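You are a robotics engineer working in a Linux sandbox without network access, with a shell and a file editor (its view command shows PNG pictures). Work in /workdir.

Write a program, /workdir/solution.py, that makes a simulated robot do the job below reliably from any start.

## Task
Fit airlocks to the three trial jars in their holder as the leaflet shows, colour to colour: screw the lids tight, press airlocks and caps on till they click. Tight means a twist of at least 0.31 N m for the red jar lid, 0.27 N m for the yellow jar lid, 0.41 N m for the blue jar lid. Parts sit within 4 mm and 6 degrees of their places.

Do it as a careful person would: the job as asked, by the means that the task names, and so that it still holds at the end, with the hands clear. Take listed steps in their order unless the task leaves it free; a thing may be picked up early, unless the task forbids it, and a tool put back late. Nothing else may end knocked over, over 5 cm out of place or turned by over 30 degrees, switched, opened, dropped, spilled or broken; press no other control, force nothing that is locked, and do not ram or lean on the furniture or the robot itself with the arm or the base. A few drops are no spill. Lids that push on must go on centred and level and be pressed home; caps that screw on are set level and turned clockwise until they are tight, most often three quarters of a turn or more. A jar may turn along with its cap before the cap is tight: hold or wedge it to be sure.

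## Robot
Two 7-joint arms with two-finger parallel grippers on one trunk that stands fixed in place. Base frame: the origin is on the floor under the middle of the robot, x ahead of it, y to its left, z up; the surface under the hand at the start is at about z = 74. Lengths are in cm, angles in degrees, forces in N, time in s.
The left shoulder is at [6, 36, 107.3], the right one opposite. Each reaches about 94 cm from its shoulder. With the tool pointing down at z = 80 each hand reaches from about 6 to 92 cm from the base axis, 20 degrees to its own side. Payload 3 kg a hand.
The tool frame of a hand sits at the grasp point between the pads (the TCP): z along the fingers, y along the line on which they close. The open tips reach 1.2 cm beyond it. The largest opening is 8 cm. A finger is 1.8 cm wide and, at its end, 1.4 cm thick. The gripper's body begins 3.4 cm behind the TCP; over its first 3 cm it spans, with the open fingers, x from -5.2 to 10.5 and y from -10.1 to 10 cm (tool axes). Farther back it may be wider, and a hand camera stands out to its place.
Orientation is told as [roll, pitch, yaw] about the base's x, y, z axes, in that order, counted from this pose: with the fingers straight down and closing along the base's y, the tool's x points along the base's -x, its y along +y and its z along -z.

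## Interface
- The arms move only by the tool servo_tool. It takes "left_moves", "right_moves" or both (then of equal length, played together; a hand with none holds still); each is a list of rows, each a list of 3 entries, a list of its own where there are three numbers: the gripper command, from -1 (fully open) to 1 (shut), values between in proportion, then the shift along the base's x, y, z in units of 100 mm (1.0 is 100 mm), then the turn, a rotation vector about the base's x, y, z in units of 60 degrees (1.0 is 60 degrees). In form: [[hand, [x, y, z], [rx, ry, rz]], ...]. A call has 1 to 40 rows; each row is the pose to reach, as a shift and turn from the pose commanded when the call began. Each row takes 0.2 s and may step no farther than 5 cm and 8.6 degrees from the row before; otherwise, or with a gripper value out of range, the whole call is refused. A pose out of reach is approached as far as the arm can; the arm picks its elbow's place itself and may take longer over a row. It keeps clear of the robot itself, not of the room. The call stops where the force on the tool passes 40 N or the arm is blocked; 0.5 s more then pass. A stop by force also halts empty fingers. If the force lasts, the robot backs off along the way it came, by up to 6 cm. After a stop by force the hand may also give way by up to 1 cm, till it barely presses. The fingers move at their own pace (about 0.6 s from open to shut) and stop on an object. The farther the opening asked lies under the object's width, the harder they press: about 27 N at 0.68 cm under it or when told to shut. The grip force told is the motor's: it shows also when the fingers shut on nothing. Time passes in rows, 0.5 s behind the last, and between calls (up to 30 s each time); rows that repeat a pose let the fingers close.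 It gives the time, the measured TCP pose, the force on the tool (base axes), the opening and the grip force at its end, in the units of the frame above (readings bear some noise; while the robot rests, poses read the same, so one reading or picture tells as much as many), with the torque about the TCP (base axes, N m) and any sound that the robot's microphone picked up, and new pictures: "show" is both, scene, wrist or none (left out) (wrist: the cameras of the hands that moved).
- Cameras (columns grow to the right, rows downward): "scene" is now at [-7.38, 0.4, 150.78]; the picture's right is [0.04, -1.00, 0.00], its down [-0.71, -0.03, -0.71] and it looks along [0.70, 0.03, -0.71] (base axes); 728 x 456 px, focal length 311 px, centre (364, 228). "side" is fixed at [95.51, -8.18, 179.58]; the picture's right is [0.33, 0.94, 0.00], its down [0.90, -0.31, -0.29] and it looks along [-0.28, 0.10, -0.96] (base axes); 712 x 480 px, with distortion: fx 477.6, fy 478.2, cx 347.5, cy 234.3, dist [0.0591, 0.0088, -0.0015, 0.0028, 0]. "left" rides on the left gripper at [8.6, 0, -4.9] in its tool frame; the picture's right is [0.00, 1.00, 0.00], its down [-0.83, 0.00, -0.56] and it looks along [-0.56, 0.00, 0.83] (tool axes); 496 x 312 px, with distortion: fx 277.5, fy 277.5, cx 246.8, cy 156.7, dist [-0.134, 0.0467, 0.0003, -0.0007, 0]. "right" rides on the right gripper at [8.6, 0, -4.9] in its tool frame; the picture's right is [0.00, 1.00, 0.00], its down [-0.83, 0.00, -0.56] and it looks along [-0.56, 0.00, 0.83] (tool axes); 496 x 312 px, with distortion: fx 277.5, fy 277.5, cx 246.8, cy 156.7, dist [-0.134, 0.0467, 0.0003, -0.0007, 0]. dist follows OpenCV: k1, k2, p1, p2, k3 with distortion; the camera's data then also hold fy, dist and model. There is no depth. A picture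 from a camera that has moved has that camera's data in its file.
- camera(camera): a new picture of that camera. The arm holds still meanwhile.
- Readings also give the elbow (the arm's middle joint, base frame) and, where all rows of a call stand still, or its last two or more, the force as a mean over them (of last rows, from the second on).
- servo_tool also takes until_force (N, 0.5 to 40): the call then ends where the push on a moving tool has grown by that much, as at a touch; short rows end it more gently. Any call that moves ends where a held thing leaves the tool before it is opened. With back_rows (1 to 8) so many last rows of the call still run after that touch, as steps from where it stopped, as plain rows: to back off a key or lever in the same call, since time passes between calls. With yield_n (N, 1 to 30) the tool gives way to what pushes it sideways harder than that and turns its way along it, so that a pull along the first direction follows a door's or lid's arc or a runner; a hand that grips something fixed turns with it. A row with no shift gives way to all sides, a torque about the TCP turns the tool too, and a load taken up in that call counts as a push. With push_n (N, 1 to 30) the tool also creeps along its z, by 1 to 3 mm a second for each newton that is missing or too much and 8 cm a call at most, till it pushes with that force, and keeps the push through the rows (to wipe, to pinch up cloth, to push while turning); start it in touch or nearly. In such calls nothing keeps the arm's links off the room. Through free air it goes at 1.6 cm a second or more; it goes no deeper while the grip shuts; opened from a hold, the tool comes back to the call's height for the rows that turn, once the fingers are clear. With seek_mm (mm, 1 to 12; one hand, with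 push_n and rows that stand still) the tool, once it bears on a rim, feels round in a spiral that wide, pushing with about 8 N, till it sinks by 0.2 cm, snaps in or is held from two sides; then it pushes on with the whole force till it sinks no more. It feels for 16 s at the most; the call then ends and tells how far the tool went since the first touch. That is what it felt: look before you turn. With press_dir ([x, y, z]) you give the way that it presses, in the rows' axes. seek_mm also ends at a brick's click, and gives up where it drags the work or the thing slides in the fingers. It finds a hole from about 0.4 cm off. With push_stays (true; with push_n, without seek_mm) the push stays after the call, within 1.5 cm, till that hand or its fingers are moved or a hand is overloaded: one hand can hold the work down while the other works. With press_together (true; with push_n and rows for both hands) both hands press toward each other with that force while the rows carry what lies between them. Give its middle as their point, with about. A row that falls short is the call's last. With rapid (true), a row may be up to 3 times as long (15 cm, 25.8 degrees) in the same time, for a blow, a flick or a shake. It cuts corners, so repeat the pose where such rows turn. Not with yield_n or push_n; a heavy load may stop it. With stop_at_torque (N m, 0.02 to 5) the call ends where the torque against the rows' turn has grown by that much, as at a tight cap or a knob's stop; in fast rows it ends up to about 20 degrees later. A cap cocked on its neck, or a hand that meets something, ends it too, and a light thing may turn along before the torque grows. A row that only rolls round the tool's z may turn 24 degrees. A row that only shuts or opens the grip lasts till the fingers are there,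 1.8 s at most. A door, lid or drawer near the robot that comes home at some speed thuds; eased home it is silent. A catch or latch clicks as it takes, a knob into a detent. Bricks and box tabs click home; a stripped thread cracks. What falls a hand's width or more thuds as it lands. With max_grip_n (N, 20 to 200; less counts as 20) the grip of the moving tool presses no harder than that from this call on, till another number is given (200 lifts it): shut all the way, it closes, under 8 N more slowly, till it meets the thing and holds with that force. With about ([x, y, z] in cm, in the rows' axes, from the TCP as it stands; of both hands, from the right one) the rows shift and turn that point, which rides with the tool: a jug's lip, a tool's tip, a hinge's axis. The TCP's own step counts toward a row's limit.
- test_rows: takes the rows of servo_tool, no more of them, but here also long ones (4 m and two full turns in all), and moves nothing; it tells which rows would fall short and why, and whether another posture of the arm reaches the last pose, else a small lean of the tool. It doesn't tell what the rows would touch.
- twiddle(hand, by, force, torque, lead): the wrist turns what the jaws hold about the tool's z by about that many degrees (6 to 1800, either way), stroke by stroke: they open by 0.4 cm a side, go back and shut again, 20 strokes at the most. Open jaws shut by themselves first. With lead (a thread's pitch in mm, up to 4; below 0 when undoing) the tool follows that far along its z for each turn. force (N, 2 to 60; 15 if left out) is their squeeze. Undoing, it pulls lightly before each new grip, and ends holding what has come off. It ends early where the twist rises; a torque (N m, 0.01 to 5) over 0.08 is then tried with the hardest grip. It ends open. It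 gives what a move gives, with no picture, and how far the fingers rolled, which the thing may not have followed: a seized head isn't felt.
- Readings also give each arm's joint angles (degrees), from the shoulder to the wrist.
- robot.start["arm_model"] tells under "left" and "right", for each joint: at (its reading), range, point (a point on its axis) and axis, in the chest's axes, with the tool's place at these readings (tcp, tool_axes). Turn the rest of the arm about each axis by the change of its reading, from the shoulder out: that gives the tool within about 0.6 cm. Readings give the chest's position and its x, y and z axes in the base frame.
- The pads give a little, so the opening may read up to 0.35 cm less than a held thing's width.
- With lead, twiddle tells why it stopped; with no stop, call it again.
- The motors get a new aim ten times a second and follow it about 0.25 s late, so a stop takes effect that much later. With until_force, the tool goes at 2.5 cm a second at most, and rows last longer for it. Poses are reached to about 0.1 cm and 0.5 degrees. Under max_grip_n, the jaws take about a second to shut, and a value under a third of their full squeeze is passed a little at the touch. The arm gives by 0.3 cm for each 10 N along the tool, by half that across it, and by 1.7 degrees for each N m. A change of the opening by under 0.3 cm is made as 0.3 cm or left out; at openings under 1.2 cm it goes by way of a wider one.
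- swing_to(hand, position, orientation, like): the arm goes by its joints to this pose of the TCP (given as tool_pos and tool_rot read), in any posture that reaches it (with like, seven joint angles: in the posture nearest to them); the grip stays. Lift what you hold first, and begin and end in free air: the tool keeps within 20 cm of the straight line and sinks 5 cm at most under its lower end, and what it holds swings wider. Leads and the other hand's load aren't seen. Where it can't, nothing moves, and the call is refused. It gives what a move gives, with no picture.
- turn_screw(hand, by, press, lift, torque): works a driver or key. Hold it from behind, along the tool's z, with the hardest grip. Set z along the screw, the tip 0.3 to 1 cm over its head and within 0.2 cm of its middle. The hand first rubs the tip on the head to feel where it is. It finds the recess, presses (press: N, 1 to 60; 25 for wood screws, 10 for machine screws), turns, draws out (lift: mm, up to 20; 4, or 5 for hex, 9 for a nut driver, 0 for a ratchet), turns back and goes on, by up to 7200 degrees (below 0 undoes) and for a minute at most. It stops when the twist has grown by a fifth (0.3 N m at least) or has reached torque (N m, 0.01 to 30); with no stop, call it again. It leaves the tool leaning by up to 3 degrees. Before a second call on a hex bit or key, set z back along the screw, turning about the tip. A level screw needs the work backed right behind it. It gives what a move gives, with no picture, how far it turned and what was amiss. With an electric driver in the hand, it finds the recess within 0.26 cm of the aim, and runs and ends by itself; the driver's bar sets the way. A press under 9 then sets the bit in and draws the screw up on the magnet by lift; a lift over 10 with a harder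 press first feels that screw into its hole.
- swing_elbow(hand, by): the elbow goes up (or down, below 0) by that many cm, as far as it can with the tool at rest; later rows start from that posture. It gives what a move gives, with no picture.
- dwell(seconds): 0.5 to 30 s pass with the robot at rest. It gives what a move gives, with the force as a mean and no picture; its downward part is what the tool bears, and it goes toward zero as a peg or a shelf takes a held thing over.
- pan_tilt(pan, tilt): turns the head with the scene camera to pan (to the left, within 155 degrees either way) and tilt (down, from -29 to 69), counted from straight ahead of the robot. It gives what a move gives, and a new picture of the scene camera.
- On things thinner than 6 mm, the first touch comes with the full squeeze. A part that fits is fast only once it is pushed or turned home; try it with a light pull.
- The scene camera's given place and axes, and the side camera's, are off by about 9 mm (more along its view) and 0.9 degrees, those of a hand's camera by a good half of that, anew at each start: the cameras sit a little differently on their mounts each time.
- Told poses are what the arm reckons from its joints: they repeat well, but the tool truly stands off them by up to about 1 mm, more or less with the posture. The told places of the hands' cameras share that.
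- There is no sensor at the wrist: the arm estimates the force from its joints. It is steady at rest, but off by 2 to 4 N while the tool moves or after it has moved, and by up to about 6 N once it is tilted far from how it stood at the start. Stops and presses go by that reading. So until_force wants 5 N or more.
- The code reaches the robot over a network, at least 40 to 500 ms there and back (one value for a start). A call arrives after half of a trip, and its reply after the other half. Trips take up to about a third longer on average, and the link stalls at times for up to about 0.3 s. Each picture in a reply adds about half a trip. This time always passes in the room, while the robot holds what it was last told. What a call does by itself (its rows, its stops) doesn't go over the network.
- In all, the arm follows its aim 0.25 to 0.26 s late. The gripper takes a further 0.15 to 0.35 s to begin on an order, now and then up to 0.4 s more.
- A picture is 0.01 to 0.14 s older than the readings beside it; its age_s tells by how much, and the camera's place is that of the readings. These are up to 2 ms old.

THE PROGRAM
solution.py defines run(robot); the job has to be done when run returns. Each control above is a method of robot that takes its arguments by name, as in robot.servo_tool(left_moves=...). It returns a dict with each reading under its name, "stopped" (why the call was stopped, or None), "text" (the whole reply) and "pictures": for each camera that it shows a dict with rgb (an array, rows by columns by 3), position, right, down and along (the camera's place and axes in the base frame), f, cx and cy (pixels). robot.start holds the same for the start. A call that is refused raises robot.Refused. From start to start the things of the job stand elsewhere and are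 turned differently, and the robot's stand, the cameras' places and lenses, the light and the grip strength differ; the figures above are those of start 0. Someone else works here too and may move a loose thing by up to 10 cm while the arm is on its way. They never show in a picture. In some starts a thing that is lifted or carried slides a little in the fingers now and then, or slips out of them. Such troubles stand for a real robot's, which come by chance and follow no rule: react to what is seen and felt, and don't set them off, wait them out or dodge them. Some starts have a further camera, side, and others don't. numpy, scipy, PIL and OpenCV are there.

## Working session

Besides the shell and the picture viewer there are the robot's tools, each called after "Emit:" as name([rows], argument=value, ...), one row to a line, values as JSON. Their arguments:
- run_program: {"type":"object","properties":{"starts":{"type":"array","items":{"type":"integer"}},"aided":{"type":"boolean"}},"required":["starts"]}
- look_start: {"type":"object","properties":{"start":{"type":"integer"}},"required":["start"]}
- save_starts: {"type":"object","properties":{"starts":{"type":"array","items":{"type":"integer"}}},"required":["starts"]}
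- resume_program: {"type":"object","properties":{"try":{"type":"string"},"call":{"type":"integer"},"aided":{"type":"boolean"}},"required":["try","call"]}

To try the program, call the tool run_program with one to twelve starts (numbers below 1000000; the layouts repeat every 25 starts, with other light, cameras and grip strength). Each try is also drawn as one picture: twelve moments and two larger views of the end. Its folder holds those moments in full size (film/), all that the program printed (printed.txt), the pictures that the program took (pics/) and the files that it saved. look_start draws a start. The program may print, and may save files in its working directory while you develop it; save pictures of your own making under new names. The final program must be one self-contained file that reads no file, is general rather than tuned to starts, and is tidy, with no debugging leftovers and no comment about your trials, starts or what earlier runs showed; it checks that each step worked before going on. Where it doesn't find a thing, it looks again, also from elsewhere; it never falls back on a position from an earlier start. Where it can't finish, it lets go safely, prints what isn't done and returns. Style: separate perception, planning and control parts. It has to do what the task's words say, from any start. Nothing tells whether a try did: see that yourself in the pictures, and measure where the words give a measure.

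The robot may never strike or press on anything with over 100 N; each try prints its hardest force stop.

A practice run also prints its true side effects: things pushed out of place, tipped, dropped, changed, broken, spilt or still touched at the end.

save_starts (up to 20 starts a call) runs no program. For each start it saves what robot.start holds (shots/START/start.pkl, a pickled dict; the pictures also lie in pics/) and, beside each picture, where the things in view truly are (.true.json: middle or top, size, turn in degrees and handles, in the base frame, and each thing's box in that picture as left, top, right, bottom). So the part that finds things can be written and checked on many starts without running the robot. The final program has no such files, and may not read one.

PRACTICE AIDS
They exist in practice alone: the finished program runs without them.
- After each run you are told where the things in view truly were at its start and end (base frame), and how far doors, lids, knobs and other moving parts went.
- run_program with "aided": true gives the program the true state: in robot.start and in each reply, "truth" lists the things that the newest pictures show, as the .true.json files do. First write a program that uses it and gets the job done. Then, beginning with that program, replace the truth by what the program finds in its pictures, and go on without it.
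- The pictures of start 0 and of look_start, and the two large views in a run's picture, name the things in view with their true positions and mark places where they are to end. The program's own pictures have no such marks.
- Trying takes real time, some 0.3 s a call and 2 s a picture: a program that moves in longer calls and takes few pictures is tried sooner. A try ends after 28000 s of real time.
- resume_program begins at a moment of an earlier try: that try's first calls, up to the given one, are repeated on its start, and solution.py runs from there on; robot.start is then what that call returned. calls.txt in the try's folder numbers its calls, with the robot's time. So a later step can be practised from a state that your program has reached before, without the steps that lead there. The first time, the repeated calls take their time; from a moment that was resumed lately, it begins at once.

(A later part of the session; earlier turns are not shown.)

```bash
cd /workdir && cat src/3_fit.py src/4_see.py
```

```text
# ======================================================================== perception: fitting shapes

@dataclass
class Match:
    """A thing's outline in one view, and where the picture's edges lie from it."""
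    point: np.ndarray
    normal: np.ndarray
    offset: np.ndarray
    weight: np.ndarray
    pixel: np.ndarray  # cm to a pixel


def match_edges(thing, view, reach):
    _, point, normal, tone = thing.shape.outline(thing.centre, thing.rot[None], view.position)
    shown = view.shows(point)
    if shown.sum() < 6:
        return None
    point, normal, tone = point[shown], normal[shown], tone[shown]
    pixel = view.depth(point) / view.focal[0]
    span = int(np.clip(2 * reach / pixel.mean(), 4, 120))
    steps = np.arange(-span - 4, span + 5) / 2
    start = view.project(point)
    at = start[:, None] + (view.project(point + normal * pixel[:, None]) - start)[:, None] * steps[:, None]
    rgb, inside = view.sample(view.smooth, at), np.zeros(at.shape[:2])
    inside[tone == "any"] = -0.1 * steps
    for name in set(tone) - {"any"}:
        inside[tone == name] = view.sample(view.tones[name], at[tone == name])
    change = np.linalg.norm(rgb[:, 5:-3] - rgb[:, 3:-5], axis=2)
    gate = np.clip(inside[:, :-8] - inside[:, 8:], 0, 1) * view.sample(view.clear, at[:, 4:-4])
    rows, steps = np.arange(len(point)), steps[4:-4]
    best = np.argmax((change * np.sqrt(gate) * np.exp(-2 * (steps / span) ** 2))[:, 1:-1], 1) + 1
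    for _ in range(2):
        best = np.clip(best + np.argmax([change[rows, best + k] for k in (-1, 0, 1)], 0) - 1, 1, len(steps) - 2)
    before, peak, after = (change[rows, best + k] for k in (-1, 0, 1))
    shift = np.clip(0.25 * (after - before) / np.maximum(2 * peak - before - after, 1e-6), -0.5, 0.5)
    weight = ramp(gate[rows, best], 0.04, 0.25) * ramp(peak, 0.008, 0.03)
    return Match(point, normal, (steps[best] + shift) * pixel, weight, pixel)


def belief(shift=5.0, tilt=30.0, axes=np.eye(3)):
    """How firmly a pose is held, from its doubt along and about the given axes."""
    firm = 1 / np.r_[np.broadcast_to(shift, 3), np.radians(np.broadcast_to(tilt, 3))]
    return firm[:, None] * np.kron(np.eye(2), axes.T)


def fit(items, reaches, cameras=()):
    """Moves things, and cameras on their mounts, till the outlines lie on the pictures' edges.

    Each item is (thing, the views of it, the belief in its present pose).
    """
    things = [thing for thing, _, _ in items]
    starts = [(thing.centre, thing.rot) for thing in things]
    size = 6 * (len(things) + len(cameras))
    slot = {id(item): slice(6 * k, 6 * k + 6) for k, item in enumerate([*things, *cameras])}
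    for reach in reaches:
        held, drift = np.zeros((size, size)), np.zeros(size)
        for (thing, _, firm), (centre, rot) in zip(items, starts):
            at = slot[id(thing)]
            held[at, at] = firm
            drift[at] = np.r_[thing.centre - centre, Rot.from_matrix(thing.rot @ rot.T).as_rotvec()]
        for camera in cameras:
            at = slot[id(camera)]
            held[at, at], drift[at] = belief(0.5, 0.5), camera.offset
        rows, offsets, weights, scales = [], [], [], []
        for thing, view in ((thing, view) for thing, views, _ in items for view in views):
            edges = match_edges(thing, view, reach)
            if edges is None:
                continue
            row = np.zeros((len(edges.point), size))
            row[:, slot[id(thing)]] = np.c_[edges.normal, np.cross(edges.point - thing.centre, edges.normal)]
            if id(view.camera) in slot:
                lever = np.cross(edges.point - view.position, edges.normal)
                row[:, slot[id(view.camera)]] = -np.c_[edges.normal @ view.axes, lever @ view.axes]
            doubt = 0.03 + 0.6 * edges.pixel
            rows.append(row)
            offsets.append(edges.offset)
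            weights.append(edges.weight * min(1, 30 / len(row)) / doubt ** 2)
            scales.append(np.maximum(doubt, reach / 4))
        if not rows:
            return
        rows, offsets, weights, scales = map(np.concatenate, (rows, offsets, weights, scales))
        step = np.zeros(size)
        for loose in (4, 2, 1, 1):
            robust = weights / (1 + ((offsets - rows @ step) / (loose * scales)) ** 2) ** 2
            step = np.linalg.solve((rows.T * robust) @ rows + held.T @ held,
                                   rows.T @ (robust * offsets) - held.T @ held @ drift)
        for thing in things:
            move = step[slot[id(thing)]]
            thing.centre, thing.rot = thing.centre + move[:3], Rot.from_rotvec(move[3:]).as_matrix() @ thing.rot
        for camera in cameras:
            camera.offset = camera.offset + step[slot[id(camera)]]


def rate(thing, views):
    """The share of a thing's outline that lies on edges, in the views that show it best."""
    shares, counts = [], []
    for view in views:
        edges = match_edges(thing, view, 0.25)
        if edges is not None:
            near = np.exp(-0.5 * (edges.offset / (0.07 + 0.6 * edges.pixel)) ** 2)
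            shares.append(np.mean(edges.weight * near))
            counts.append(len(near))
    if not shares:
        return 0.0
    weight = np.array(counts) * (0.2 + np.array(shares))
    return float(np.average(shares, weights=weight) * weight.sum() / (weight.sum() + 3))


def vote(views, tone, points, window=0.0):
    """How much the surroundings of the points have a tone, over the views that show them; and their number."""
    total, count = np.zeros(len(points)), np.zeros(len(points))
    for view in views:
        pixels = view.project(points)
        shown = view.sample(view.clear, pixels) > 0.5
        if shown.any():
            size = int(window * view.focal[0] / np.median(view.depth(points[shown]))) | 1
            total += shown * view.sample(cv2.blur(view.tones[tone] & view.clear, (size, size)), pixels)
            count += shown
    return total / (count + 0.3), count


def peaks(points, values, least, apart, count):
    """The points with the highest values, no two of them close together."""
    found, values = [], values.copy()
    while len(found) < count and len(values) and values.max() > least:
        found.append(points[values.argmax()])
        values[np.linalg.norm(points - found[-1], axis=1) < apart] = -np.inf
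    return found


def contrast(shape, rots, centres, views, gap):
    """For each centre and rotation, how much more of its tone lies just inside the outline than outside."""
    middle = centres.mean(0)
    total, count = np.zeros((len(centres), len(rots))), np.full(len(rots), 8.0)
    for view in views:
        which, point, normal, tone = shape.outline(middle, rots, view.position)
        shown = view.shows(point)
        shifts = np.float32(view.project(centres) - view.project(middle))[:, None]
        count += np.bincount(which[shown], minlength=len(rots))
        for name in set(tone[shown]):
            use = shown & (tone == name)
            image = view.smooth if name == "any" else view.tones[name]
            inside, outside = (view.sample(image, shifts + np.float32(view.project(point[use] + side * normal[use])))
                               for side in (-gap, gap))
            gain = 0.5 * ramp(np.abs(inside - outside).sum(-1), 0.03, 0.2) if name == "any" else inside - outside
            present, first = np.unique(which[use], return_index=True)
            total[:, present] += np.add.reduceat(gain, first, axis=1)
    return total / count


# ======================================================================== perception: finding things

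LEVEL = dict(shift=(5, 5, 0.002), tilt=(0.01, 0.01, 20))
SEATED = dict(shift=(0.2, 0.2, 0.02), tilt=0.4)
LIKELY, SURE = 0.33, 0.58  # ratings
HOLLOW = 0.22  # the hollowness from which a float's end is its open one
SEED_HEIGHTS = {CAP: (0.8, 1.8), LID: (1.2, 2.2), JAR: (2.8, 3.8), AIRLOCK: (1.6, 2.6, 3.4), FLOAT: (1.0, 1.8, 2.6)}


def upright_rots(low, high, step):
    return turn(UP, np.arange(low, high + 1e-6, step))


def best_pose(shape, rots, centres, views, gap):
    scores = contrast(shape, rots, centres, views, gap)
    k, m = np.unravel_index(scores.argmax(), scores.shape)
    return Thing(shape, centres[k], rots[m], scores[k, m])


def find_fixture(views, tone, size, height, area, rots, window):
    """A box that stands on the table with its middle at a height, somewhere in an area."""
    def near(seed, rots, steps):
        thing = best_pose(block(tone, size, min(max(size) / 12, 2.0)), rots, seed + grid(steps, steps, [0]), views, 1.0)
        thing.shape = block(tone, size)
        fit([(thing, views, belief(**LEVEL))], (3, 2, 1, 0.5, 0.3))
        thing.rating = rate(thing, views)
        return thing

    points = np.c_[area, np.full(len(area), height)]
    seeds = peaks(points, vote(views, tone, points, window)[0], 0.25, 7, 6)
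    found = sorted((near(seed, rots, np.arange(-5, 5.1)) for seed in seeds), key=lambda thing: -thing.rating)
    found += [near(thing.centre, thing.rot[None], np.arange(-10, 10.1, 0.7)) for thing in found[:2]]
    return max(found, key=lambda thing: thing.rating, default=None)


def measure_cast(camera, views, holder):
    """Sets a camera's colour cast from the grey mat round the holder."""
    points = holder.world(grid(np.arange(-6, 16), np.arange(-29, 30), [-HOLDER_SIZE[2] / 2]))
    points = points[np.any(np.abs(holder.local(points)) > HOLDER_SIZE / 2 + 4, 1)]
    samples = []
    for view in views:
        columns, rows = np.int32(view.project(points[view.shows(points)])).T
        samples.append(np.stack(view.chroma()[:2], -1)[rows, columns])
        vars(view).pop("tones", None)
    camera.cast = np.clip(camera.cast + np.median(np.concatenate(samples), 0), -0.25, 0.25)


def calibrate(holder, views):
    """Finds the holder's exact pose and how the hands' cameras sit, from the holder and the fingers."""
    cameras = list({id(view.camera): view.camera for view in views}.values())
    for camera in cameras:
        camera.offset = np.zeros(6)
        measure_cast(camera, [view for view in views if view.camera is camera], holder)
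    fit([(holder, views, belief(**LEVEL))], (4, 2))
    close = [view.from_tool() for view in views]
    for view in close:
        view.clear = np.full_like(view.rgb[..., 0], 255)
    shape = holder_shape()
    holder.shape = shape[shape.point[:, 2] > HOLDER_SIZE[2] / 2 - 0.01]
    pads = Thing(pad_shape(views[0].opening), np.zeros(3), np.eye(3))
    fit([(holder, views, belief(**LEVEL))], (1.5, 1, 0.6, 0.4), cameras)
    fit([(holder, views, belief(**LEVEL)), (pads, close, belief(1e-4, 1e-3))], (0.35, 0.25, 0.2), cameras)
    for view in views:
        vars(view).pop("clear", None)
    holder.rating = rate(holder, views)


def find_mat(views, holder):
    """The dark mat that the holder stands on."""
    steps = np.arange(-50, 50, 0.5)
    points = holder.centre + grid(steps, steps, [-HOLDER_SIZE[2] / 2])
    dark = np.uint8(vote(views, "mat", points)[0] > 0.35).reshape(len(steps), -1).T
    dark = cv2.morphologyEx(cv2.morphologyEx(dark, cv2.MORPH_CLOSE, np.ones((7, 7))), cv2.MORPH_OPEN, np.ones((5, 5)))
    patches = cv2.findContours(dark, cv2.RETR_EXTERNAL, cv2.CHAIN_APPROX_SIMPLE)[0]
    if not patches:
        return None
    middle, (width, length), angle = cv2.minAreaRect(max(patches, key=cv2.contourArea))
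    centre = np.r_[holder.centre[:2] + np.array(middle) / 2 + steps[0], TABLE + MAT_SIZE[2] / 2]
    rots = upright_rots(-6, 6, 3) @ turn(UP, angle + 90 * (width > length))
    mat = best_pose(block("mat", MAT_SIZE, 2), rots, centre + grid(np.arange(-9, 9.1), np.arange(-9, 9.1), [0]), views, 1.0)
    fit([(mat, views, belief(**LEVEL))], (2, 1, 0.5, 0.3))
    mat.rating = rate(mat, views)
    return mat


@dataclass
class Bench:
    """What is known of the workplace."""
    holder: Thing
    mat: Thing
    rack: Thing
    leaflet: Thing
    loose: list = field(default_factory=list)
    ghosts: list = field(default_factory=list)  # parts that a closer look didn't bear out
    stacks: dict = field(default_factory=lambda: {colour: [] for colour in COLOURS})

    @property
    def parts(self):
        return sum(self.stacks.values(), self.loose)

    @property
    def blocks(self):
        return (self.holder, HOLDER_SIZE), (self.rack, RACK_SIZE)

    def seat(self, kind, colour):
        """A part as it will stand once it is fitted to the stack of a colour."""
        hole, stack = self.holder.world(HOLES[colour]), self.stacks[colour]
        middle = stack[0].centre if stack else hole
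        return Part.at(kind, "white" if kind is FLOAT else colour, np.r_[middle[:2], hole[2] + SEATS[kind]], UP)

    def floors(self, point, doubt=0.0):
        """The heights of what a thing near a point may lie on."""
        mat, holder = (np.min(size[:2] / 2 - np.abs(thing.local(point)[:2]))
                       for thing, size in ((self.mat, MAT_SIZE), (self.holder, HOLDER_SIZE)))
        levels = TABLE + np.cumsum([0, MAT_SIZE[2], HOLDER_SIZE[2]])
        return levels[[mat < doubt, mat >= -doubt and holder < doubt, holder >= -doubt]]

    def settled(self, part):
        """A part as it comes to rest, if it is let go about level and just over its floor."""
        axis = unit(part.axis * (UP if abs(part.axis[2]) > 0.7 else 1 - UP))
        centre = np.r_[part.centre[:2], self.floors(part.centre)[0] + part.kind.reach_down(axis[2])]
        if angle_between(axis, part.axis) > 12 or abs(centre[2] - part.centre[2]) > 0.8:
            return part
        return replace(part, centre=centre, rot=shortest_turn(part.axis, axis) @ part.rot)

    def free(self, points, parts):
        """Which points lie in no fixture and none of the parts, and not behind the leaflet."""
        sheet = self.leaflet.local(points)
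        free = (sheet[:, 0] < -0.6) | (np.abs(sheet[:, 1]) > LEAFLET_SIZE[1] / 2 + 0.3)
        free &= np.any(np.abs(self.holder.local(points)) > HOLDER_SIZE / 2 + 0.2, 1)
        for part in parts:
            free &= part.distance(points) > 0.6
        return free


def find_fixtures(views, holder):
    """The bench, or None if one of its fixtures isn't made out."""
    area = holder.centre + grid(np.arange(-25, 45), np.arange(-50, 50), [0])
    area = area[np.any(np.abs(holder.local(area)) > HOLDER_SIZE / 2 + 3, 1), :2]
    rack = find_fixture(views, "wood", RACK_SIZE, TABLE + 2.2, area, upright_rots(-90, 90, 10), 2.5)
    leaning = upright_rots(-45, 45, 5) @ turn(Y, LEAFLET_LEAN)
    leaflet = find_fixture(views, "white", LEAFLET_SIZE, TABLE + 13.05, area, leaning, 15)
    fixtures = find_mat(views, holder), rack, leaflet
    return Bench(holder, *fixtures) if all(thing and thing.rating > 0.3 for thing in fixtures) else None


def nearest_views(views, point, count=8):
    showing = [view for view in views if view.shows(point[None])[0]]
    return sorted(showing, key=lambda view: np.linalg.norm(view.position - point))[:count]


def rests(kind, bench, point):
    """The ways to rest flat near a point: (rotations, height of the middle)."""
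    ways = []
    for floor in bench.floors(point, 1.5):
        ways.append((np.eye(3)[None], floor + kind.half))
        if kind.half > kind.widest:
            ways.append((upright_rots(0, 350, 10) @ turn(Y, 90), floor + kind.widest))
    if kind is AIRLOCK:
        ways[0] = np.eye(3)[None], TABLE + 5.3  # it stands only with its stem in the rack
    return [(rots, z) for rots, z in ways if kind is JAR or abs(z + kind.anchor * rots[0, 2, 2] - point[2]) < 2.2]


def guess_poses(kind, colour, seed, bench, views):
    """Likely poses of a part whose colour lies at the seed, each with the belief in it."""
    shape, guesses = kind.shape(colour, 0.7).moved(-kind.anchor * UP), []
    for rots, z in rests(kind, bench, seed):
        centres = grid(*(seed[:2, None] + np.linspace(-1, 1, 9) * (2.4 if kind is JAR else 1.2)), [z + kind.anchor * rots[0, 2, 2]])
        guesses.append((best_pose(shape, rots, centres, views, 0.3), belief((1, 1, 0.01), (0.05, 0.05, 20))))
    axes = directions(240, -0.45) if kind is AIRLOCK else directions(80, 0)
    rots, centres = np.array([frame_along(axis) for axis in axes]), seed + grid(*[[-0.6, 0, 0.6]] * 3)
    lowest = centres[:, 2:] - kind.anchor * axes[:, 2] - kind.reach_down(axes[:, 2])
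    floors = bench.floors(seed, kind.half + 2)
    scores = contrast(shape, rots, centres, views, 0.3) - 0.15 * np.abs(lowest - np.clip(lowest, floors[0], floors[-1]))
    for axis in peaks(axes, scores.max(0), -1, 0.6, 3 if kind is AIRLOCK else 1):
        k = np.argmax(axes @ axis)
        guesses.append((Thing(shape, centres[scores[:, k].argmax()], rots[k]), belief(1, 15)))
    guesses = [(Part.at(kind, colour, pose.centre - kind.anchor * pose.rot[:, 2], pose.rot[:, 2]), firm)
               for pose, firm in guesses]
    return guesses + [(part.flipped(), firm) for part, firm in guesses if kind is JAR and part.axis[2] < 0.5]


def explain(kind, colour, seed, bench, views):
    """Poses that might explain the pictures at a seed. Those that float or sink are rated down."""
    views = nearest_views(views, seed)
    for part, firm in guess_poses(kind, colour, seed, bench, views):
        fit([(part, views, firm)], (0.8, 0.5, 0.35, 0.25))
        lowest = part.centre[2] - kind.reach_down(part.axis[2])
        gap = min(abs(lowest - floor) for floor in bench.floors(part.centre, kind.half + 1))
        part.rating = rate(part, views) - (0 if firm[2, 2] > 10 else 0.03 + min(0.15 * gap, 0.12))
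        part.rating -= 0.1 * sum(ghost.kind is kind and ghost.distance(part.centre) < 0.5 for ghost in bench.ghosts)
        yield part


def candidates(bench, views, kind, colour, count, area):
    """Poses for parts of one sort, from the patches of their colour that no known part accounts for."""
    points = np.concatenate([np.c_[area, np.full(len(area), TABLE + z)] for z in SEED_HEIGHTS[kind]])
    points[np.all(np.abs(bench.holder.local(points)[:, :2]) < HOLDER_SIZE[:2] / 2, 1), 2] += HOLDER_SIZE[2]
    points = points[bench.free(points, bench.parts)]
    known = [part.hull(0.3) for part in bench.parts if part.colour == colour]
    known += [bench.holder.world(hole + DOT + circles([(0, 1.2)])) for hole in HOLES.values()]
    rest = [view.without(known) for view in views]
    inner, shown = vote(rest, colour, points, kind.patch)
    patch = (inner - vote(rest, colour, points, 2.2 * kind.patch)[0]) * (shown >= 2)
    found = []
    for seed in peaks(points, patch, 0.02, 2.5, 2 * count + 6):
        sure = [part for part in found if part.rating > SURE]
        if len(peaks(np.array([part.centre for part in sure]), np.ones(len(sure)), 0, 2, count)) == count:
            break
        if bench.free(seed[None], sure)[0]:
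            found += explain(kind, colour, seed, bench, rest)
    return found


def find_parts(bench, views, wanted, area):
    """The parts of the wanted (kind, colour)s that lie in an area; they are added to the bench."""
    missing, found = list(wanted), []
    for kind in SEED_HEIGHTS:
        colours = [colour for sort, colour in wanted if sort is kind]
        pool = [part for colour in dict.fromkeys(colours)
                for part in candidates(bench, views, kind, colour, colours.count(colour), area)]
        for part in sorted(pool, key=lambda part: -part.rating):
            apart = all(other.distance(part.along(kind.half / 4)) > 0.3 for other in bench.parts)
            if (kind, part.colour) in missing and part.seen and apart and bench.free(part.centre[None], [])[0]:
                missing.remove((kind, part.colour))
                found.append(part)
                bench.loose.append(part)
    return found


def best_fit(trials, views):
    """The best fit of several trials: (start, the belief in it, by how much it has to outrate the others)."""
    fits = []
    for start, firm, handicap in trials:
        part = replace(start)
        fit([(part, views, firm)], (0.8, 0.5, 0.35, 0.25))
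        part.rating = rate(part, views)
        fits.append((part.rating - handicap, part))
    return max(fits, key=lambda pair: pair[0])[1]


def unconfused(bench, part, view):
    """A view without the things that may hide a loose part or be taken for it."""
    far = np.linalg.norm(part.centre - view.position)
    hulls = [other.hull() for other in bench.parts if other is not part
             and (other.kind is part.kind is FLOAT or np.linalg.norm(other.centre - view.position) < far - 2)]
    for thing, size in bench.blocks:
        eye, middle = thing.local(np.array([view.position, part.centre]))
        if not np.any((eye * middle > 0) & (np.minimum(abs(eye), abs(middle)) > size / 2)):
            hulls.append(thing.world(corners(-size / 2, size / 2)))
    return view.without(hulls)


def see_resting(part, view):
    """A part on the bench, as a close view shows it. It may have rolled or been pushed a little."""
    level, steps = belief((0.5, 0.5, 0.01), (0.1, 0.1, 10)), np.arange(-4, 4.1, 0.4)
    moved = best_pose(part.kind.shape(part.colour, 0.7), upright_rots(-20, 20, 10) @ part.rot,
                      part.centre + grid(steps, steps, [0]), [view], 0.3)
    starts = [(part, 0), (replace(part, centre=moved.centre, rot=moved.rot), 0.05)]
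    if part.kind in (JAR, AIRLOCK) and abs(part.axis[2]) < 0.7:
        starts.append((part.flipped(), 0.12))
    return best_fit([(start, level, handicap) for start, handicap in starts] + [(part, belief(0.5, 8), 0.15)], [view])


def see_held(held, view):
    """A part between the fingers, in the tool's frame. Only a clear sight makes it count as slid or swung."""
    down = unit(-view.tool[1][2] * [1, 0, 1] + 1e-6)
    starts = [(0, slide, 1.5, 0.25) for slide in (0, 0.7, 1.4, 2.2, 3)]
    starts += [(swing, slide, 8, 0.35) for swing, slide in product((0, -14, 14, -32, 32), (0, 1))]
    trials = [(replace(held, centre=turn(Y, swing) @ held.centre + slide * down, rot=turn(Y, swing) @ held.rot),
               belief((0.4, 0.04, 0.4), (0.7, doubt, 0.7)), handicap) for swing, slide, doubt, handicap in starts]
    unmoved, views = (held, belief((0.05, 0.03, 0.05), 0.7), 0), [view.from_tool()]
    near = best_fit([unmoved], views)
    seen = near if near.rating > 0.75 else best_fit([unmoved] + trials, views)
    return seen if seen.rating > SURE else near if near.rating > LIKELY else held


def see_fitted(part, views):
    """A part of a stack, where it should sit."""
    return best_fit([(part, belief(**SEATED), 0)], nearest_views(views, part.centre))


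def follow_base(bench, colour, view):
    """Updates what the next part of a stack goes on. False if the view shows that it isn't there."""
    stack = bench.stacks[colour]
    base, firm = bench.holder, belief((0.1, 0.1, 0.002), (0.01, 0.01, 0.2))
    if stack:
        parts = [part for part in stack if part.kind in (LID, AIRLOCK)] or stack
        first, *rest = (part.shape.moved(part.centre - stack[0].centre) for part in parts)
        base, sight = Thing(sum(rest, first), stack[0].centre, np.eye(3)), unit(parts[0].centre - view.position)
        doubt, steep = 0.15 if rest else 0.3, np.clip(-1.5 * sight[2], 0.2, 1)  # a flat view tells little of distance
        firm = belief((steep * doubt, doubt, 0.02), 0.4, turn(UP, bearing(sight)))
    if view.shows(base.world(base.shape.point)).mean() < 0.2:
        return True
    seen = best_fit([(base, firm, 0)], [view])
    if seen.rating > LIKELY:
        for thing in stack or [base]:
            thing.centre = np.r_[seen.centre[:2], thing.centre[2]]
    return seen.rating > 0.2


def hollowness(part, view, end):
    """How hollow one end (1 or -1) of a float looks, by its shading; None if the view doesn't show it well."""
    def light(points):
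        return np.log(view.sample(view.smooth, view.project(points)).mean(1) + 0.02)

    middle, normal = part.along(end * FLOAT.half), end * part.axis
    sight = unit(view.position - middle)
    aside = unit(np.cross(normal, sight) + 1e-6)
    face = np.array([np.cross(aside, normal), aside])
    rim, inner = (circles([(0, radius)], 24)[:, :2] for radius in (0.95, 0.55))
    shown = view.shows(middle + rim @ face) & view.shows(middle + inner @ face)
    if normal @ sight < 0.4 or shown.sum() < 14:
        return None
    rim, inner = rim[shown], inner[shown]
    inside = light(middle + inner @ face)
    nearer, across = np.linalg.lstsq(np.c_[inner, np.ones(len(inner))], inside, rcond=None)[0][:2]
    return (np.mean(np.abs(light(middle + rim @ face) - inside)) + abs(across) - nearer) / 2


def closed_end_up(part, view):
    """A part with its axis toward its closed end, if it is a float, by all that has been seen of its ends."""
    for end in (1, -1) if part.kind is FLOAT else ():
        hollow = hollowness(part, view, end)
        if hollow is not None:
            part = replace(part, upright=part.upright + end * np.clip(1 - hollow / HOLLOW, -1.5, 1))
    return part.flipped() if part.upright < -0.3 else part


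def follow_holder(bench, guess, views):
    """Finds the holder anew near a guess and takes the stacks along."""
    old, holder = bench.holder, replace(bench.holder, centre=guess.centre, rot=guess.rot)
    fit([(holder, views, belief(**LEVEL))], (3, 1.5, 0.6, 0.3))
    if rate(holder, views) > LIKELY:
        bench.holder = holder
        for part in sum(bench.stacks.values(), []):
            part.centre = holder.world(old.local(part.centre))


def review_stack(bench, colour, views):
    """Strikes off the parts that have left a stack, and looks whether its next part has been left on it."""
    stack = bench.stacks[colour]
    if len(nearest_views(views, bench.seat(LID, colour).centre)) < 3:
        return
    while stack and not see_fitted(stack[-1], views).seen:
        stack.pop()
    for kind in list(SEATS)[len(stack):][:1]:
        seat = bench.seat(kind, colour)
        perched = [(replace(seat, centre=seat.along(share * TOUCH[kind]), rot=turn(UP, heading) @ turn(Y, lean)),
                    belief(0.6, 10), 0.05) for share in (0.4, 1) for heading, lean in ((0, 0), (0, 15), (120, 15), (240, 15))]
        part = best_fit([(seat, belief(**SEATED), 0)] + perched, nearest_views(views, seat.centre, 5))
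        if part.rating > kind.likely + 0.08 and bench.free(part.centre[None], bench.loose)[0]:
            home = kind in (JAR, FLOAT) and np.linalg.norm(part.centre - seat.centre) < 0.5
            (stack if home else bench.loose).append(seat if home else part)
```

```bash
cd /workdir && cat src/5_room.py src/6_plan.py
```

```text
# ======================================================================== planning: the arms and the room

LINK_RADIUS = 5.8


class Kinematics:
    """Forward and inverse kinematics of one arm, for many poses at once."""

    def __init__(self, start, side):
        model = start["arm_model"][side]
        chest = np.array(start["chest position"], float)
        axes = np.array(start["chest axes"], float).T
        self.zero = np.radians(model["at"])
        self.low, self.high = np.radians(model["range"]).T
        self.points = np.array(model["point"]) @ axes.T + chest
        self.axes = unit(np.array(model["axis"]) @ axes.T)
        self.tcp = axes @ model["tcp"] + chest
        self.tool = orthonormal(axes @ np.array(model["tool_axes"]).T)
        self.cross = [np.cross(np.eye(3), a) for a in self.axes]
        self.bulge = 1 if side == "right" else -1
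        self.wound = self.low[6] + 0.25 if self.axes[6] @ self.tool[:, 2] > 0 else self.high[6] - 0.25  # to screw from

    def forward(self, q):
        """TCP, tool axes, and each joint's point and axis for joint angles q (n x 7)."""
        change = np.atleast_2d(q) - self.zero
        rot = np.tile(np.eye(3), (len(change), 1, 1))
        shift = np.zeros((len(change), 3))
        points, axes = [], []
        for k, (point, axis, cross) in enumerate(zip(self.points, self.axes, self.cross)):
            points.append(rot @ point + shift)
            axes.append(rot @ axis)
            angle = change[:, k, None, None]
            rot = rot @ (np.eye(3) + np.sin(angle) * cross + (1 - np.cos(angle)) * (cross @ cross))
            shift = points[-1] - rot @ point
        return rot @ self.tcp + shift, rot @ self.tool, np.stack(points, 1), np.stack(axes, 1)

    def links(self, q):
        """The middles of balls of LINK_RADIUS that fill the wrist and the forearm."""
        tcp, tool, points, axes = self.forward(q)
        wrist, bulge, forearm = points[:, 5], 7 * self.bulge * axes[:, 5], -axes[:, 4]
        forearm = forearm * np.sign(np.sum(forearm * (points[:, 3] - wrist), 1, keepdims=True))
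        head = tcp - 22 * tool[..., 2]
        return np.stack([head, (head + wrist) / 2, wrist, wrist + bulge, wrist + bulge + 7 * forearm,
                         wrist + bulge / 2 + 14 * forearm, wrist + 21 * forearm, wrist + 28 * forearm], 1)

    def margin(self, q):
        """Degrees left to the nearest joint stop."""
        return np.degrees(np.minimum(q - self.low, self.high - q).min(-1))

    def strain(self, q):
        """How awkward a posture is: joints near their stops, the elbow swung far out or folded, the wrist straight."""
        room = np.degrees(np.minimum(q - self.low, self.high - q))
        return ((np.clip(1 - room / 35, 0, None) ** 2).sum(-1) + 0.12 * q[..., 2] ** 2
                + ramp(np.degrees(q[..., 3]), 138, 165) + ramp(np.degrees(q[..., 5]), 30, 0) ** 2)

    def track(self, q, pos, rot, steps=30, relax=True):
        """Joint angles near q that reach the poses, and whether they do."""
        q = np.array(q, float)
        for step in range(steps + 1):
            tcp, tool, points, axes = self.forward(q)
            error = np.c_[(pos - tcp) / 30, Rot.from_matrix(rot @ tool.transpose(0, 2, 1)).as_rotvec()]
            if step == steps:
                break
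            jac = np.concatenate([np.cross(axes, tcp[:, None] - points) / 30, axes], 2)
            inverse = jac @ np.linalg.inv(jac.transpose(0, 2, 1) @ jac + 2e-3 * np.eye(6))
            move = (inverse @ error[..., None])[..., 0]
            if relax and step < steps - 5:
                zone = np.radians(35)
                ease = np.clip(1 - (q - self.low) / zone, 0, None) - np.clip(1 - (self.high - q) / zone, 0, None)
                ease[:, 2] -= 0.08 * q[:, 2]
                ease[:, 5] += ramp(np.degrees(q[:, 5]), 30, 0)
                move += 0.6 * (ease - (inverse @ (jac.transpose(0, 2, 1) @ ease[..., None]))[..., 0])
            move *= np.minimum(1, 0.5 / (np.abs(move).max(1, keepdims=True) + 1e-9))
            q = np.clip(q + move, self.low + 0.02, self.high - 0.02)
        return q, (np.linalg.norm(error[:, :3], axis=1) < 0.005) & (np.linalg.norm(error[:, 3:], axis=1) < 0.01)

    def solve(self, pos, rot):
        """The easiest posture for each pose, and its strain (infinite where out of reach)."""
        pos, rot = np.reshape(pos, (-1, 3)), np.reshape(rot, (-1, 3, 3))
        seeds = np.radians([[20, 30, 0, 95, 0, 55, roll] for roll in (-160, -45, 70)])
        n = len(pos)
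        q, reached = self.track(np.repeat(seeds, n, 0), np.tile(pos, (3, 1)), np.tile(rot, (3, 1, 1)))
        strain = np.where(reached, self.strain(q), np.inf).reshape(3, n)
        best = strain.argmin(0)
        return q.reshape(3, n, 7)[best, np.arange(n)], strain[best, np.arange(n)]


def surface(boxes, step):
    """Points on the outside of some boxes."""
    clouds = []
    for low, high in boxes:
        cloud = grid(*(np.linspace(a, b, int(np.ceil((b - a) / step)) + 1) for a, b in zip(low, high)))
        clouds.append(cloud[np.any(np.isclose(cloud, low) | np.isclose(cloud, high), 1)])
    return np.concatenate(clouds)


PALM_POINTS, FINGER_POINTS = surface(PALM, 1.8), surface(FINGER, 0.75)


def finger_points(openings):
    one = FINGER_POINTS + np.multiply.outer(openings, Y)[..., None, :] / 2
    return np.concatenate([one, one * [1, -1, 1]], -2)


def placed(points, positions, rots):
    """The points of a tool, at each of its poses."""
    return points @ rots.transpose(0, 2, 1) + positions[:, None]


def box_distance(thing, size, points):
    x, y, z = np.moveaxis(np.abs(thing.local(points)) - size / 2, -1, 0)
    outside = np.sqrt(np.maximum(x, 0) ** 2 + np.maximum(y, 0) ** 2 + np.maximum(z, 0) ** 2)
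    return outside + np.minimum(np.maximum(np.maximum(x, y), z), 0)


class Room:
    """What the hands have to keep clear of: the bench's fixtures and the given parts."""

    def __init__(self, bench, parts):
        self.bench = bench
        self.solids = [(part.hull(), part.distance) for part in parts]
        for thing, size in bench.blocks:
            self.solids.append((thing.world(corners(-size / 2, size / 2)), partial(box_distance, thing, size)))

    def height(self, points):
        """Of the lowest point of each set, over the table and the mat."""
        height = points[..., 2] - TABLE
        low = height < MAT_SIZE[2] + 3
        height -= MAT_SIZE[2] * ~low
        height[low] = np.minimum(height[low], box_distance(self.bench.mat, MAT_SIZE, points[low]))
        return height.min(-1)

    def leaflet_distance(self, points):
        """The leaflet counts as solid from its face back to the wall."""
        leaflet = self.bench.leaflet
        local, ahead = leaflet.local(points), (points - leaflet.centre) @ unit(leaflet.rot[:, 0] * [1, 1, 0])
        sheet = np.maximum(-local[..., 0], np.abs(local[..., 1]) - LEAFLET_SIZE[1] / 2)
        top = leaflet.world(LEAFLET_SIZE * UP / 2)[2]
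        return np.minimum(np.maximum(sheet, points[..., 2] - top) - LEAFLET_SIZE[0], WALL_BEHIND_LEAFLET - ahead)

    def distance(self, points, most):
        """From each set of points to the nearest thing that stands on the table, up to a limit."""
        near, spread = np.minimum(self.leaflet_distance(points), most), np.moveaxis(points, -1, 0).copy()
        low, high = spread.min((1, 2)), spread.max((1, 2))
        for hull, distance in self.solids:
            first, last = hull.min(0) - most, hull.max(0) + most
            if np.all((first < high) & (last > low)):
                close = np.all((spread > first[:, None, None]) & (spread < last[:, None, None]), 0)
                near[close] = np.minimum(near[close], distance(points[close]))
        return near.min(-1)

    def gap(self, points, most):
        return np.minimum(self.distance(points, most), self.height(points))

    def hand_room(self, positions, rots, openings, most=1.5):
        """How much room the hand has at each pose; below 0 it touches something."""
        fingers, palm = (placed(points, positions, rots) for points in (finger_points(openings), PALM_POINTS))
        room = np.where(self.height(fingers) < 0.1, -np.inf, self.height(palm) - 0.25)
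        rest = room > 0
        if rest.any():
            near = np.minimum(self.distance(fingers[rest], most), self.distance(palm[rest], most + 0.3) - 0.3)
            room[rest] = np.minimum(room[rest], near)
        return room

    def link_room(self, kinematics, q, most=3.0):
        return self.gap(kinematics.links(q), most + LINK_RADIUS) - LINK_RADIUS


class UnseenRoom(Room):
    """The room before the first look: all that is lower than a finished stack counts as taken."""

    def __init__(self):
        pass

    def gap(self, points, most):
        return points[..., 2].min(-1) - (TABLE + 18)


# ======================================================================== planning: grasps

SIDES = {"left": 1, "right": -1}
PARKING = {side: np.array([36.0, 56.0 * sign, 108.0]) for side, sign in SIDES.items()}
HOVER = 2.5  # how far over a rim a part is held to be lined up
SPOTS = {(x, sign * y): cost for sign in (-1, 1) for x, y, cost in (  # to put parts aside, in the holder's frame
    (-1, 27, 0), (8, 27, 0), (-1, 22, 0.1), (8, 21, 0.2), (-15, 28, 0.4), (-15, 19, 0.4), (-16, 9, 0.8), (-17, 37, 1))}


@dataclass(eq=False)
class Grasp:
    """The tool's pose in the frame of a part."""
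    offset: np.ndarray
    rot: np.ndarray
    width: float
    cost: float = 0.0
    spread: float = 0.0  # how much wider the jaws have to be to get round the part


def across(kind, height, slant, side=-1, short=0.0, cost=0.0):
    """Jaws across a part, the tool slanted from its axis, the camera toward its top (1) or its foot (-1)."""
    z = -turn(Y, slant) @ UP
    return Grasp(height * UP + short * X, np.column_stack([np.cross(side * Y, z), side * Y, z]), 2 * kind.widest, cost)


def lengthwise(height, short, width, skew, lean, side, cost):
    """Jaws on the two ends of a part, turned from its axis by the skew and leaning about their closing line."""
    axes = turn(X, skew) @ turn(UP, lean) @ np.column_stack([np.cross(side * UP, -X), side * UP, -X])
    return Grasp(height * UP + short * X, axes, width, cost)


def skewed(grasp, degrees):
    """A grasp with the jaws turned about the tool's z; as they close, they turn the part square."""
    a = np.radians(abs(degrees))
    return replace(grasp, rot=grasp.rot @ turn(UP, degrees), cost=grasp.cost + a * 2.5,
                   spread=grasp.width * (1 / np.cos(a) - 1) + 1.8 * np.tan(a))


def clear_of(kind, grasps):
    body = Part.at(kind, "white", np.zeros(3), UP)
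    return [grasp for grasp in grasps if body.distance(PALM_POINTS @ grasp.rot.T + grasp.offset).min() > 0.3]


def slants(most, step):
    return [(slant, side) for slant in np.arange(0, most + 1, step) for side in (-1, 1) if slant or side < 0]


@cache
def fitting_grasps(kind):
    """The ways to hold a part from which it can be fitted; the hand's camera has to see what matters."""
    if kind is JAR:
        found = [across(kind, t, slant, side, 0, slant / 200 + 0.15 * (side > 0) + abs(t - 2.3) / 5)
                 for t in (2.3, 2.8) for slant, side in slants(90, 15)]
    elif kind is AIRLOCK:
        found = [across(kind, t, slant, side, short, abs(slant - 30) / 100 + abs(t - 2.4) / 10 + short / 3)
                 for t in (2.4, 1.0) for slant, side in slants(90, 10) for short in (0, 0.6) if side < 0]
    elif kind is FLOAT:
        found = [across(kind, t, slant, side, short, slant / 200 + 0.1 * (side > 0) + abs(t - 1.7) / 5 + short / 4)
                 for t in (1.7, 1.2) for slant, side in slants(90, 10) for short in (0, 0.4, 0.7) if slant or not short]
    else:
        found = [across(kind, 1.4 - kind.half, 0)]
    return clear_of(kind, found)


@cache
def moving_grasps(kind):
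    """The ways to hold a part that do for getting it out of a tight place."""
    if kind in (LID, CAP):
        return [across(kind, 1.4 - kind.half + slant / 100, slant, side, short, slant / 60 + short / 2)
                for slant, side in slants(40, 10) for short in (0, 0.4)]
    heights = {JAR: (2.3, 0, -2.3, -4.2), AIRLOCK: (3.3, 1.5, -0.8), FLOAT: (1.5, 0.8, 0, -0.8, -1.5)}[kind]
    found = [across(kind, t, slant, side, short, abs(t) / kind.half / 3 + short / 3)
             for t in heights for slant, side in slants(150, 10) for short in (0.3, 0.7)]
    leans = list(product(range(-50, 51, 10), (-1, 1)))
    if kind is AIRLOCK:
        found += [replace(across(kind, -3.4, slant, side, 0.3, 1.0), width=0.9) for slant, side in slants(170, 10) if slant > 60]
        found += [skewed(grasp, degrees) for grasp in found if grasp.offset[0] < 0.5 for degrees in (-25, 25)]
        found += [lengthwise(0.85, 1.8, 6.1, skew, 0, side, 1.0) for skew in (-8, 0, 8) for side in (-1, 1)]
        found += [replace(lengthwise(0.85, 1.6, 6.1, skew, lean, side, 1.3), spread=0.7) for skew in (-15, 15) for lean, side in leans]
        found += [lengthwise(1.1, 0.5, 6.5, skew, lean, side, 0.8) for skew in (-30, 30) for lean, side in leans]
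    if kind is FLOAT:
        found += [lengthwise(0, short, 3.3 + abs(skew) / 35, skew, 0, side, 0.3 + abs(skew) / 40)
                  for short in (0.35, 0.75) for skew in (-20, 0, 20) for side in (-1, 1)]
    return clear_of(kind, found)


@dataclass
class Stance:
    """A pose of the tool at a part, the way back from it, and the arm and the posture that reach it."""
    grasp: Grasp
    position: np.ndarray
    rot: np.ndarray
    back: np.ndarray
    cost: float
    opening: float = 0.0
    side: str = None
    joints: np.ndarray = None


def stack(stances, *names):
    return (np.array([getattr(stance, name) for stance in stances]) for name in names)


def with_room(room, stances):
    """Those stances that the open hand can come down to, each with its opening and the cost of tight room."""
    positions, rots, backs = stack(stances, "position", "rot", "back")
    widths = np.array([stance.grasp.width + stance.grasp.spread for stance in stances])
    openings, worth = widths.copy(), np.full(len(stances), -np.inf)
    for gap, loss in ((0.35, 0.45), (0.8, 0.0)):
        opening = np.minimum(widths + 2 * gap, 8.0)
        free = np.where(np.isfinite(worth) | (gap < 0.5), np.inf, 0)
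        for share, lift in ((0, 0), (0.5, 0), (1, 0), (1, 4), (1, 9)):
            k = np.nonzero(free > 0.03)[0]
            if len(k):
                at = positions[k] + share * backs[k] + lift * UP
                free[k] = np.minimum(free[k], room.hand_room(at, rots[k], opening[k]))
        better = (free > 0.03) & (free - loss > worth)
        openings[better], worth[better] = opening[better], free[better] - loss
    return [replace(stance, opening=opening, cost=stance.cost + 0.4 * (1.5 - free) ** 2)
            for stance, opening, free in zip(stances, openings, worth) if np.isfinite(free)]


def within_reach(side, kinematics, room, stances):
    """Those stances that an arm reaches, each with its posture and the cost of its strain."""
    positions, rots, backs = stack(stances, "position", "rot", "back")
    joints, strain = kinematics.solve(positions, rots)
    before, reached = kinematics.track(joints, positions + backs, rots, 10, False)
    links = np.minimum(room.link_room(kinematics, joints), room.link_room(kinematics, before))
    margin = np.minimum(kinematics.margin(joints), kinematics.margin(before))
    apart = np.linalg.norm((positions - PARKING[side] * [1, -1, 1])[:, :2], axis=1) > 33
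    cramped = ramp(kinematics.links(before)[:, 2, 0], 28, 18)  # the wrist comes near the trunk
    costs = np.where(reached & apart & (links > 0.5) & (margin > 4), strain + 0.1 * (3 - links) + cramped, np.inf)
    return [replace(stance, side=side, joints=q, cost=stance.cost + cost)
            for stance, q, cost in zip(stances, joints, costs) if np.isfinite(cost)]


def best_stance(arms, room, stances, further=lambda stance: 0.0, slack=0.5):
    """A cheap stance that one of the arms can take, counting the cost of what follows from it."""
    stances, best = sorted(stances, key=lambda stance: stance.cost), None
    for first in range(0, len(stances), 200):
        if best and stances[first].cost + slack > best.cost:
            break
        roomy = [stance for stance in with_room(room, stances[first:first + 200]) if not best or stance.cost < best.cost]
        reached = [stance for arm in arms.items() for stance in within_reach(*arm, room, roomy)] if roomy else []
        for stance in sorted(reached, key=lambda stance: stance.cost):
            if best and stance.cost + slack / 2 > best.cost:
                break
            stance.cost += further(stance)
            if stance.cost < (best.cost if best else np.inf):
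                best = stance
    return best


def spun(part, step):
    """The part's axes rolled about its axis, from where x is as steep as it can be."""
    lead = UP if abs(part.axis[2]) < 0.999 else X
    x = unit(lead - part.axis * (part.axis @ lead))
    return np.column_stack([x, np.cross(part.axis, x), part.axis]) @ turn(UP, np.arange(0, 360, step))


def from_above(part, grasps, cost=0.0):
    """The stances at a part that rests on the bench. Jaws that close level are preferred."""
    frames, found = spun(part, 15 if abs(part.axis[2]) > 0.95 else 7.5), []
    for grasp in grasps:
        positions, rots = part.centre + frames @ grasp.offset, frames @ grasp.rot
        lowest = placed(corners(*PALM[0]), positions, rots)[..., 2].min(1)
        found += [Stance(grasp, positions[k], rots[k], -4.5 * rots[k, :, 2], cost + grasp.cost + 3 * rots[k, 2, 1] ** 2)
                  for k in np.nonzero((rots[:, 2, 2] < -0.45) & (lowest > TABLE + 0.25))[0]]
    return found


def at_seat(seat, grasp):
    """The stances that hold a part at its seat. A float is let go as deep in its cup as the fingers allow."""
    frames, rise = spun(seat, 7.5), 0.0
    positions, rots = seat.centre + frames @ grasp.offset, frames @ grasp.rot
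    if seat.kind is FLOAT:
        rim = seat.centre[2] + TOUCH[FLOAT] - FLOAT.half
        rise = max(0.0, rim + 0.35 - placed(finger_points(grasp.width), positions, rots)[..., 2].min())
    return [Stance(grasp, position + rise * UP, rot, (TOUCH[seat.kind] - rise + HOVER) * UP, 0.3 * rise)
            for position, rot in zip(positions, rots) if rise < 3.7]


def set_down(bench, part, grasp):
    """The stances that hold a part just over a free spot, standing or with its top toward the robot."""
    kind, found = part.kind, []
    room = Room(bench, [other for other in bench.parts if other is not part])
    axes = [(UP, 0.0)] * (kind is not AIRLOCK)
    if kind.half > kind.widest:
        axes += [(turn(UP, heading) @ -bench.holder.rot[:, 0], 0.2 + abs(heading) / 150) for heading in range(-135, 181, 45)]
    for (spot, spot_cost), (axis, axis_cost) in product(SPOTS.items(), axes):
        centre = bench.holder.world(np.r_[spot, 0])
        centre[2] = bench.floors(centre)[0] + kind.reach_down(axis[2]) + 0.4
        there = Part.at(kind, part.colour, centre, axis)
        free = room.distance(there.hull()[None], 8)[0]
        if free > 2.5:
            found += from_above(there, [grasp], spot_cost + axis_cost + ramp(free, 8, 2.5))
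    return found


def plan_taking(arms, room, part, grasps, releases):
    """The best stance to take a part with a grasp from which one of its releases can be reached."""
    @cache
    def cost_of_release(grasp, side):
        stance = best_stance({side: arms[side]}, room, releases(grasp))
        return stance.cost if stance else np.inf

    return best_stance(arms, room, from_above(part, grasps), lambda stance: cost_of_release(stance.grasp, stance.side))


def walled_in(arms, bench, part):
    """Whether the stacks will leave no way to take a part by the time its turn comes."""
    kinds = list(SEATS)
    room = Room(bench, [bench.seat(kind, colour) for kind in kinds[:kinds.index(part.kind) + 1] for colour in COLOURS])
    grasps = fitting_grasps(CAP) if part.kind is CAP else moving_grasps(part.kind)
    return best_stance(arms, room, from_above(part, grasps), slack=np.inf) is None


def viewing_pose(target, rot, distance):
    return target - rot @ (LENS + distance * SIGHT)


def plan_look(arms, room, target, heading, lean, distance):
    """A stance from which a hand's camera looks at a point, about with a heading, a lean and from a distance."""
    stances, open_hand = [], Grasp(np.zeros(3), np.eye(3), 8.0)
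    for aside, more, scale in product(range(-40, 41, 20), (-15, 0, 15), (1, 1.25, 1.5)):
        rot = tool_axes(heading + aside, lean + more)
        position = viewing_pose(target, rot, distance * scale)
        sight = target - np.outer(np.arange(4, distance * scale), rot @ SIGHT)
        cost = abs(aside) / 80 + abs(more) / 100 + scale + 2 * (room.gap(sight[None], 1)[0] < 0.7)
        if room.gap(placed(PALM_POINTS, position[None], rot[None]), 2)[0] > 1.5:
            stances.append(Stance(open_hand, position, rot, np.zeros(3), cost))
    return best_stance(arms, room, stances)


# ======================================================================== planning: ways

def raised(kinematics, pose, heights):
    """Postures with the tool straight over a pose (position, rot, joints), at each height or as near as it gets."""
    position, rot, joints = pose
    above = position + np.outer(np.maximum(heights - position[2], 0), UP)
    q, reached = kinematics.track(np.tile(joints, (len(above), 1)), above, rot, 15, False)
    reached &= kinematics.margin(q) > min(3, kinematics.margin(joints))
    return q[np.maximum.accumulate(np.arange(len(q)) * reached)]


def swings(kinematics, first, last, count):
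    """The postures that split a swing so that the tool keeps near the straight line."""
    q = np.linspace(first, last, count + 1)
    positions, rots = kinematics.forward(q)[:2]
    return kinematics.track(q, np.linspace(positions[0], positions[-1], count + 1), rots, 8 * (count > 1), False)[0]


def swing_room(kinematics, room, stops, points):
    """How much room the arm and the points that ride on its tool have in the swings from stop to stop."""
    least = np.inf
    for first, last in pairwise(stops):
        q = np.linspace(first, last, 6 + int(np.abs(last - first).sum() * 5))
        positions, rots = kinematics.forward(q)[:2]
        off = np.linalg.norm(np.cross(positions - positions[0], unit(positions[-1] - positions[0] + 1e-6)), axis=1)
        if off.max() > 15 or positions[[0, -1], 2].min() - positions[:, 2].min() > 4:
            return -np.inf
        least = min(least, room.gap(placed(points, positions, rots), 3).min(), room.link_room(kinematics, q).min())
    return least


def plan_way(kinematics, room, start, end, points):
    """The postures of a way that rises from one pose, swings across and ends over another; and its room."""
    heights = np.arange(TABLE + 8, TABLE + 45, 4)
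    ends, best = list(zip(raised(kinematics, start, heights), raised(kinematics, end, heights))), (None, -np.inf)
    for count, (first, last) in product((1, 2, 4), ends):
        stops = swings(kinematics, first, last, count)
        free = swing_room(kinematics, room, stops, points)
        if free > best[1] + 0.2:
            best = stops, free
        if free > 2.5:
            return stops, free
    return best
```

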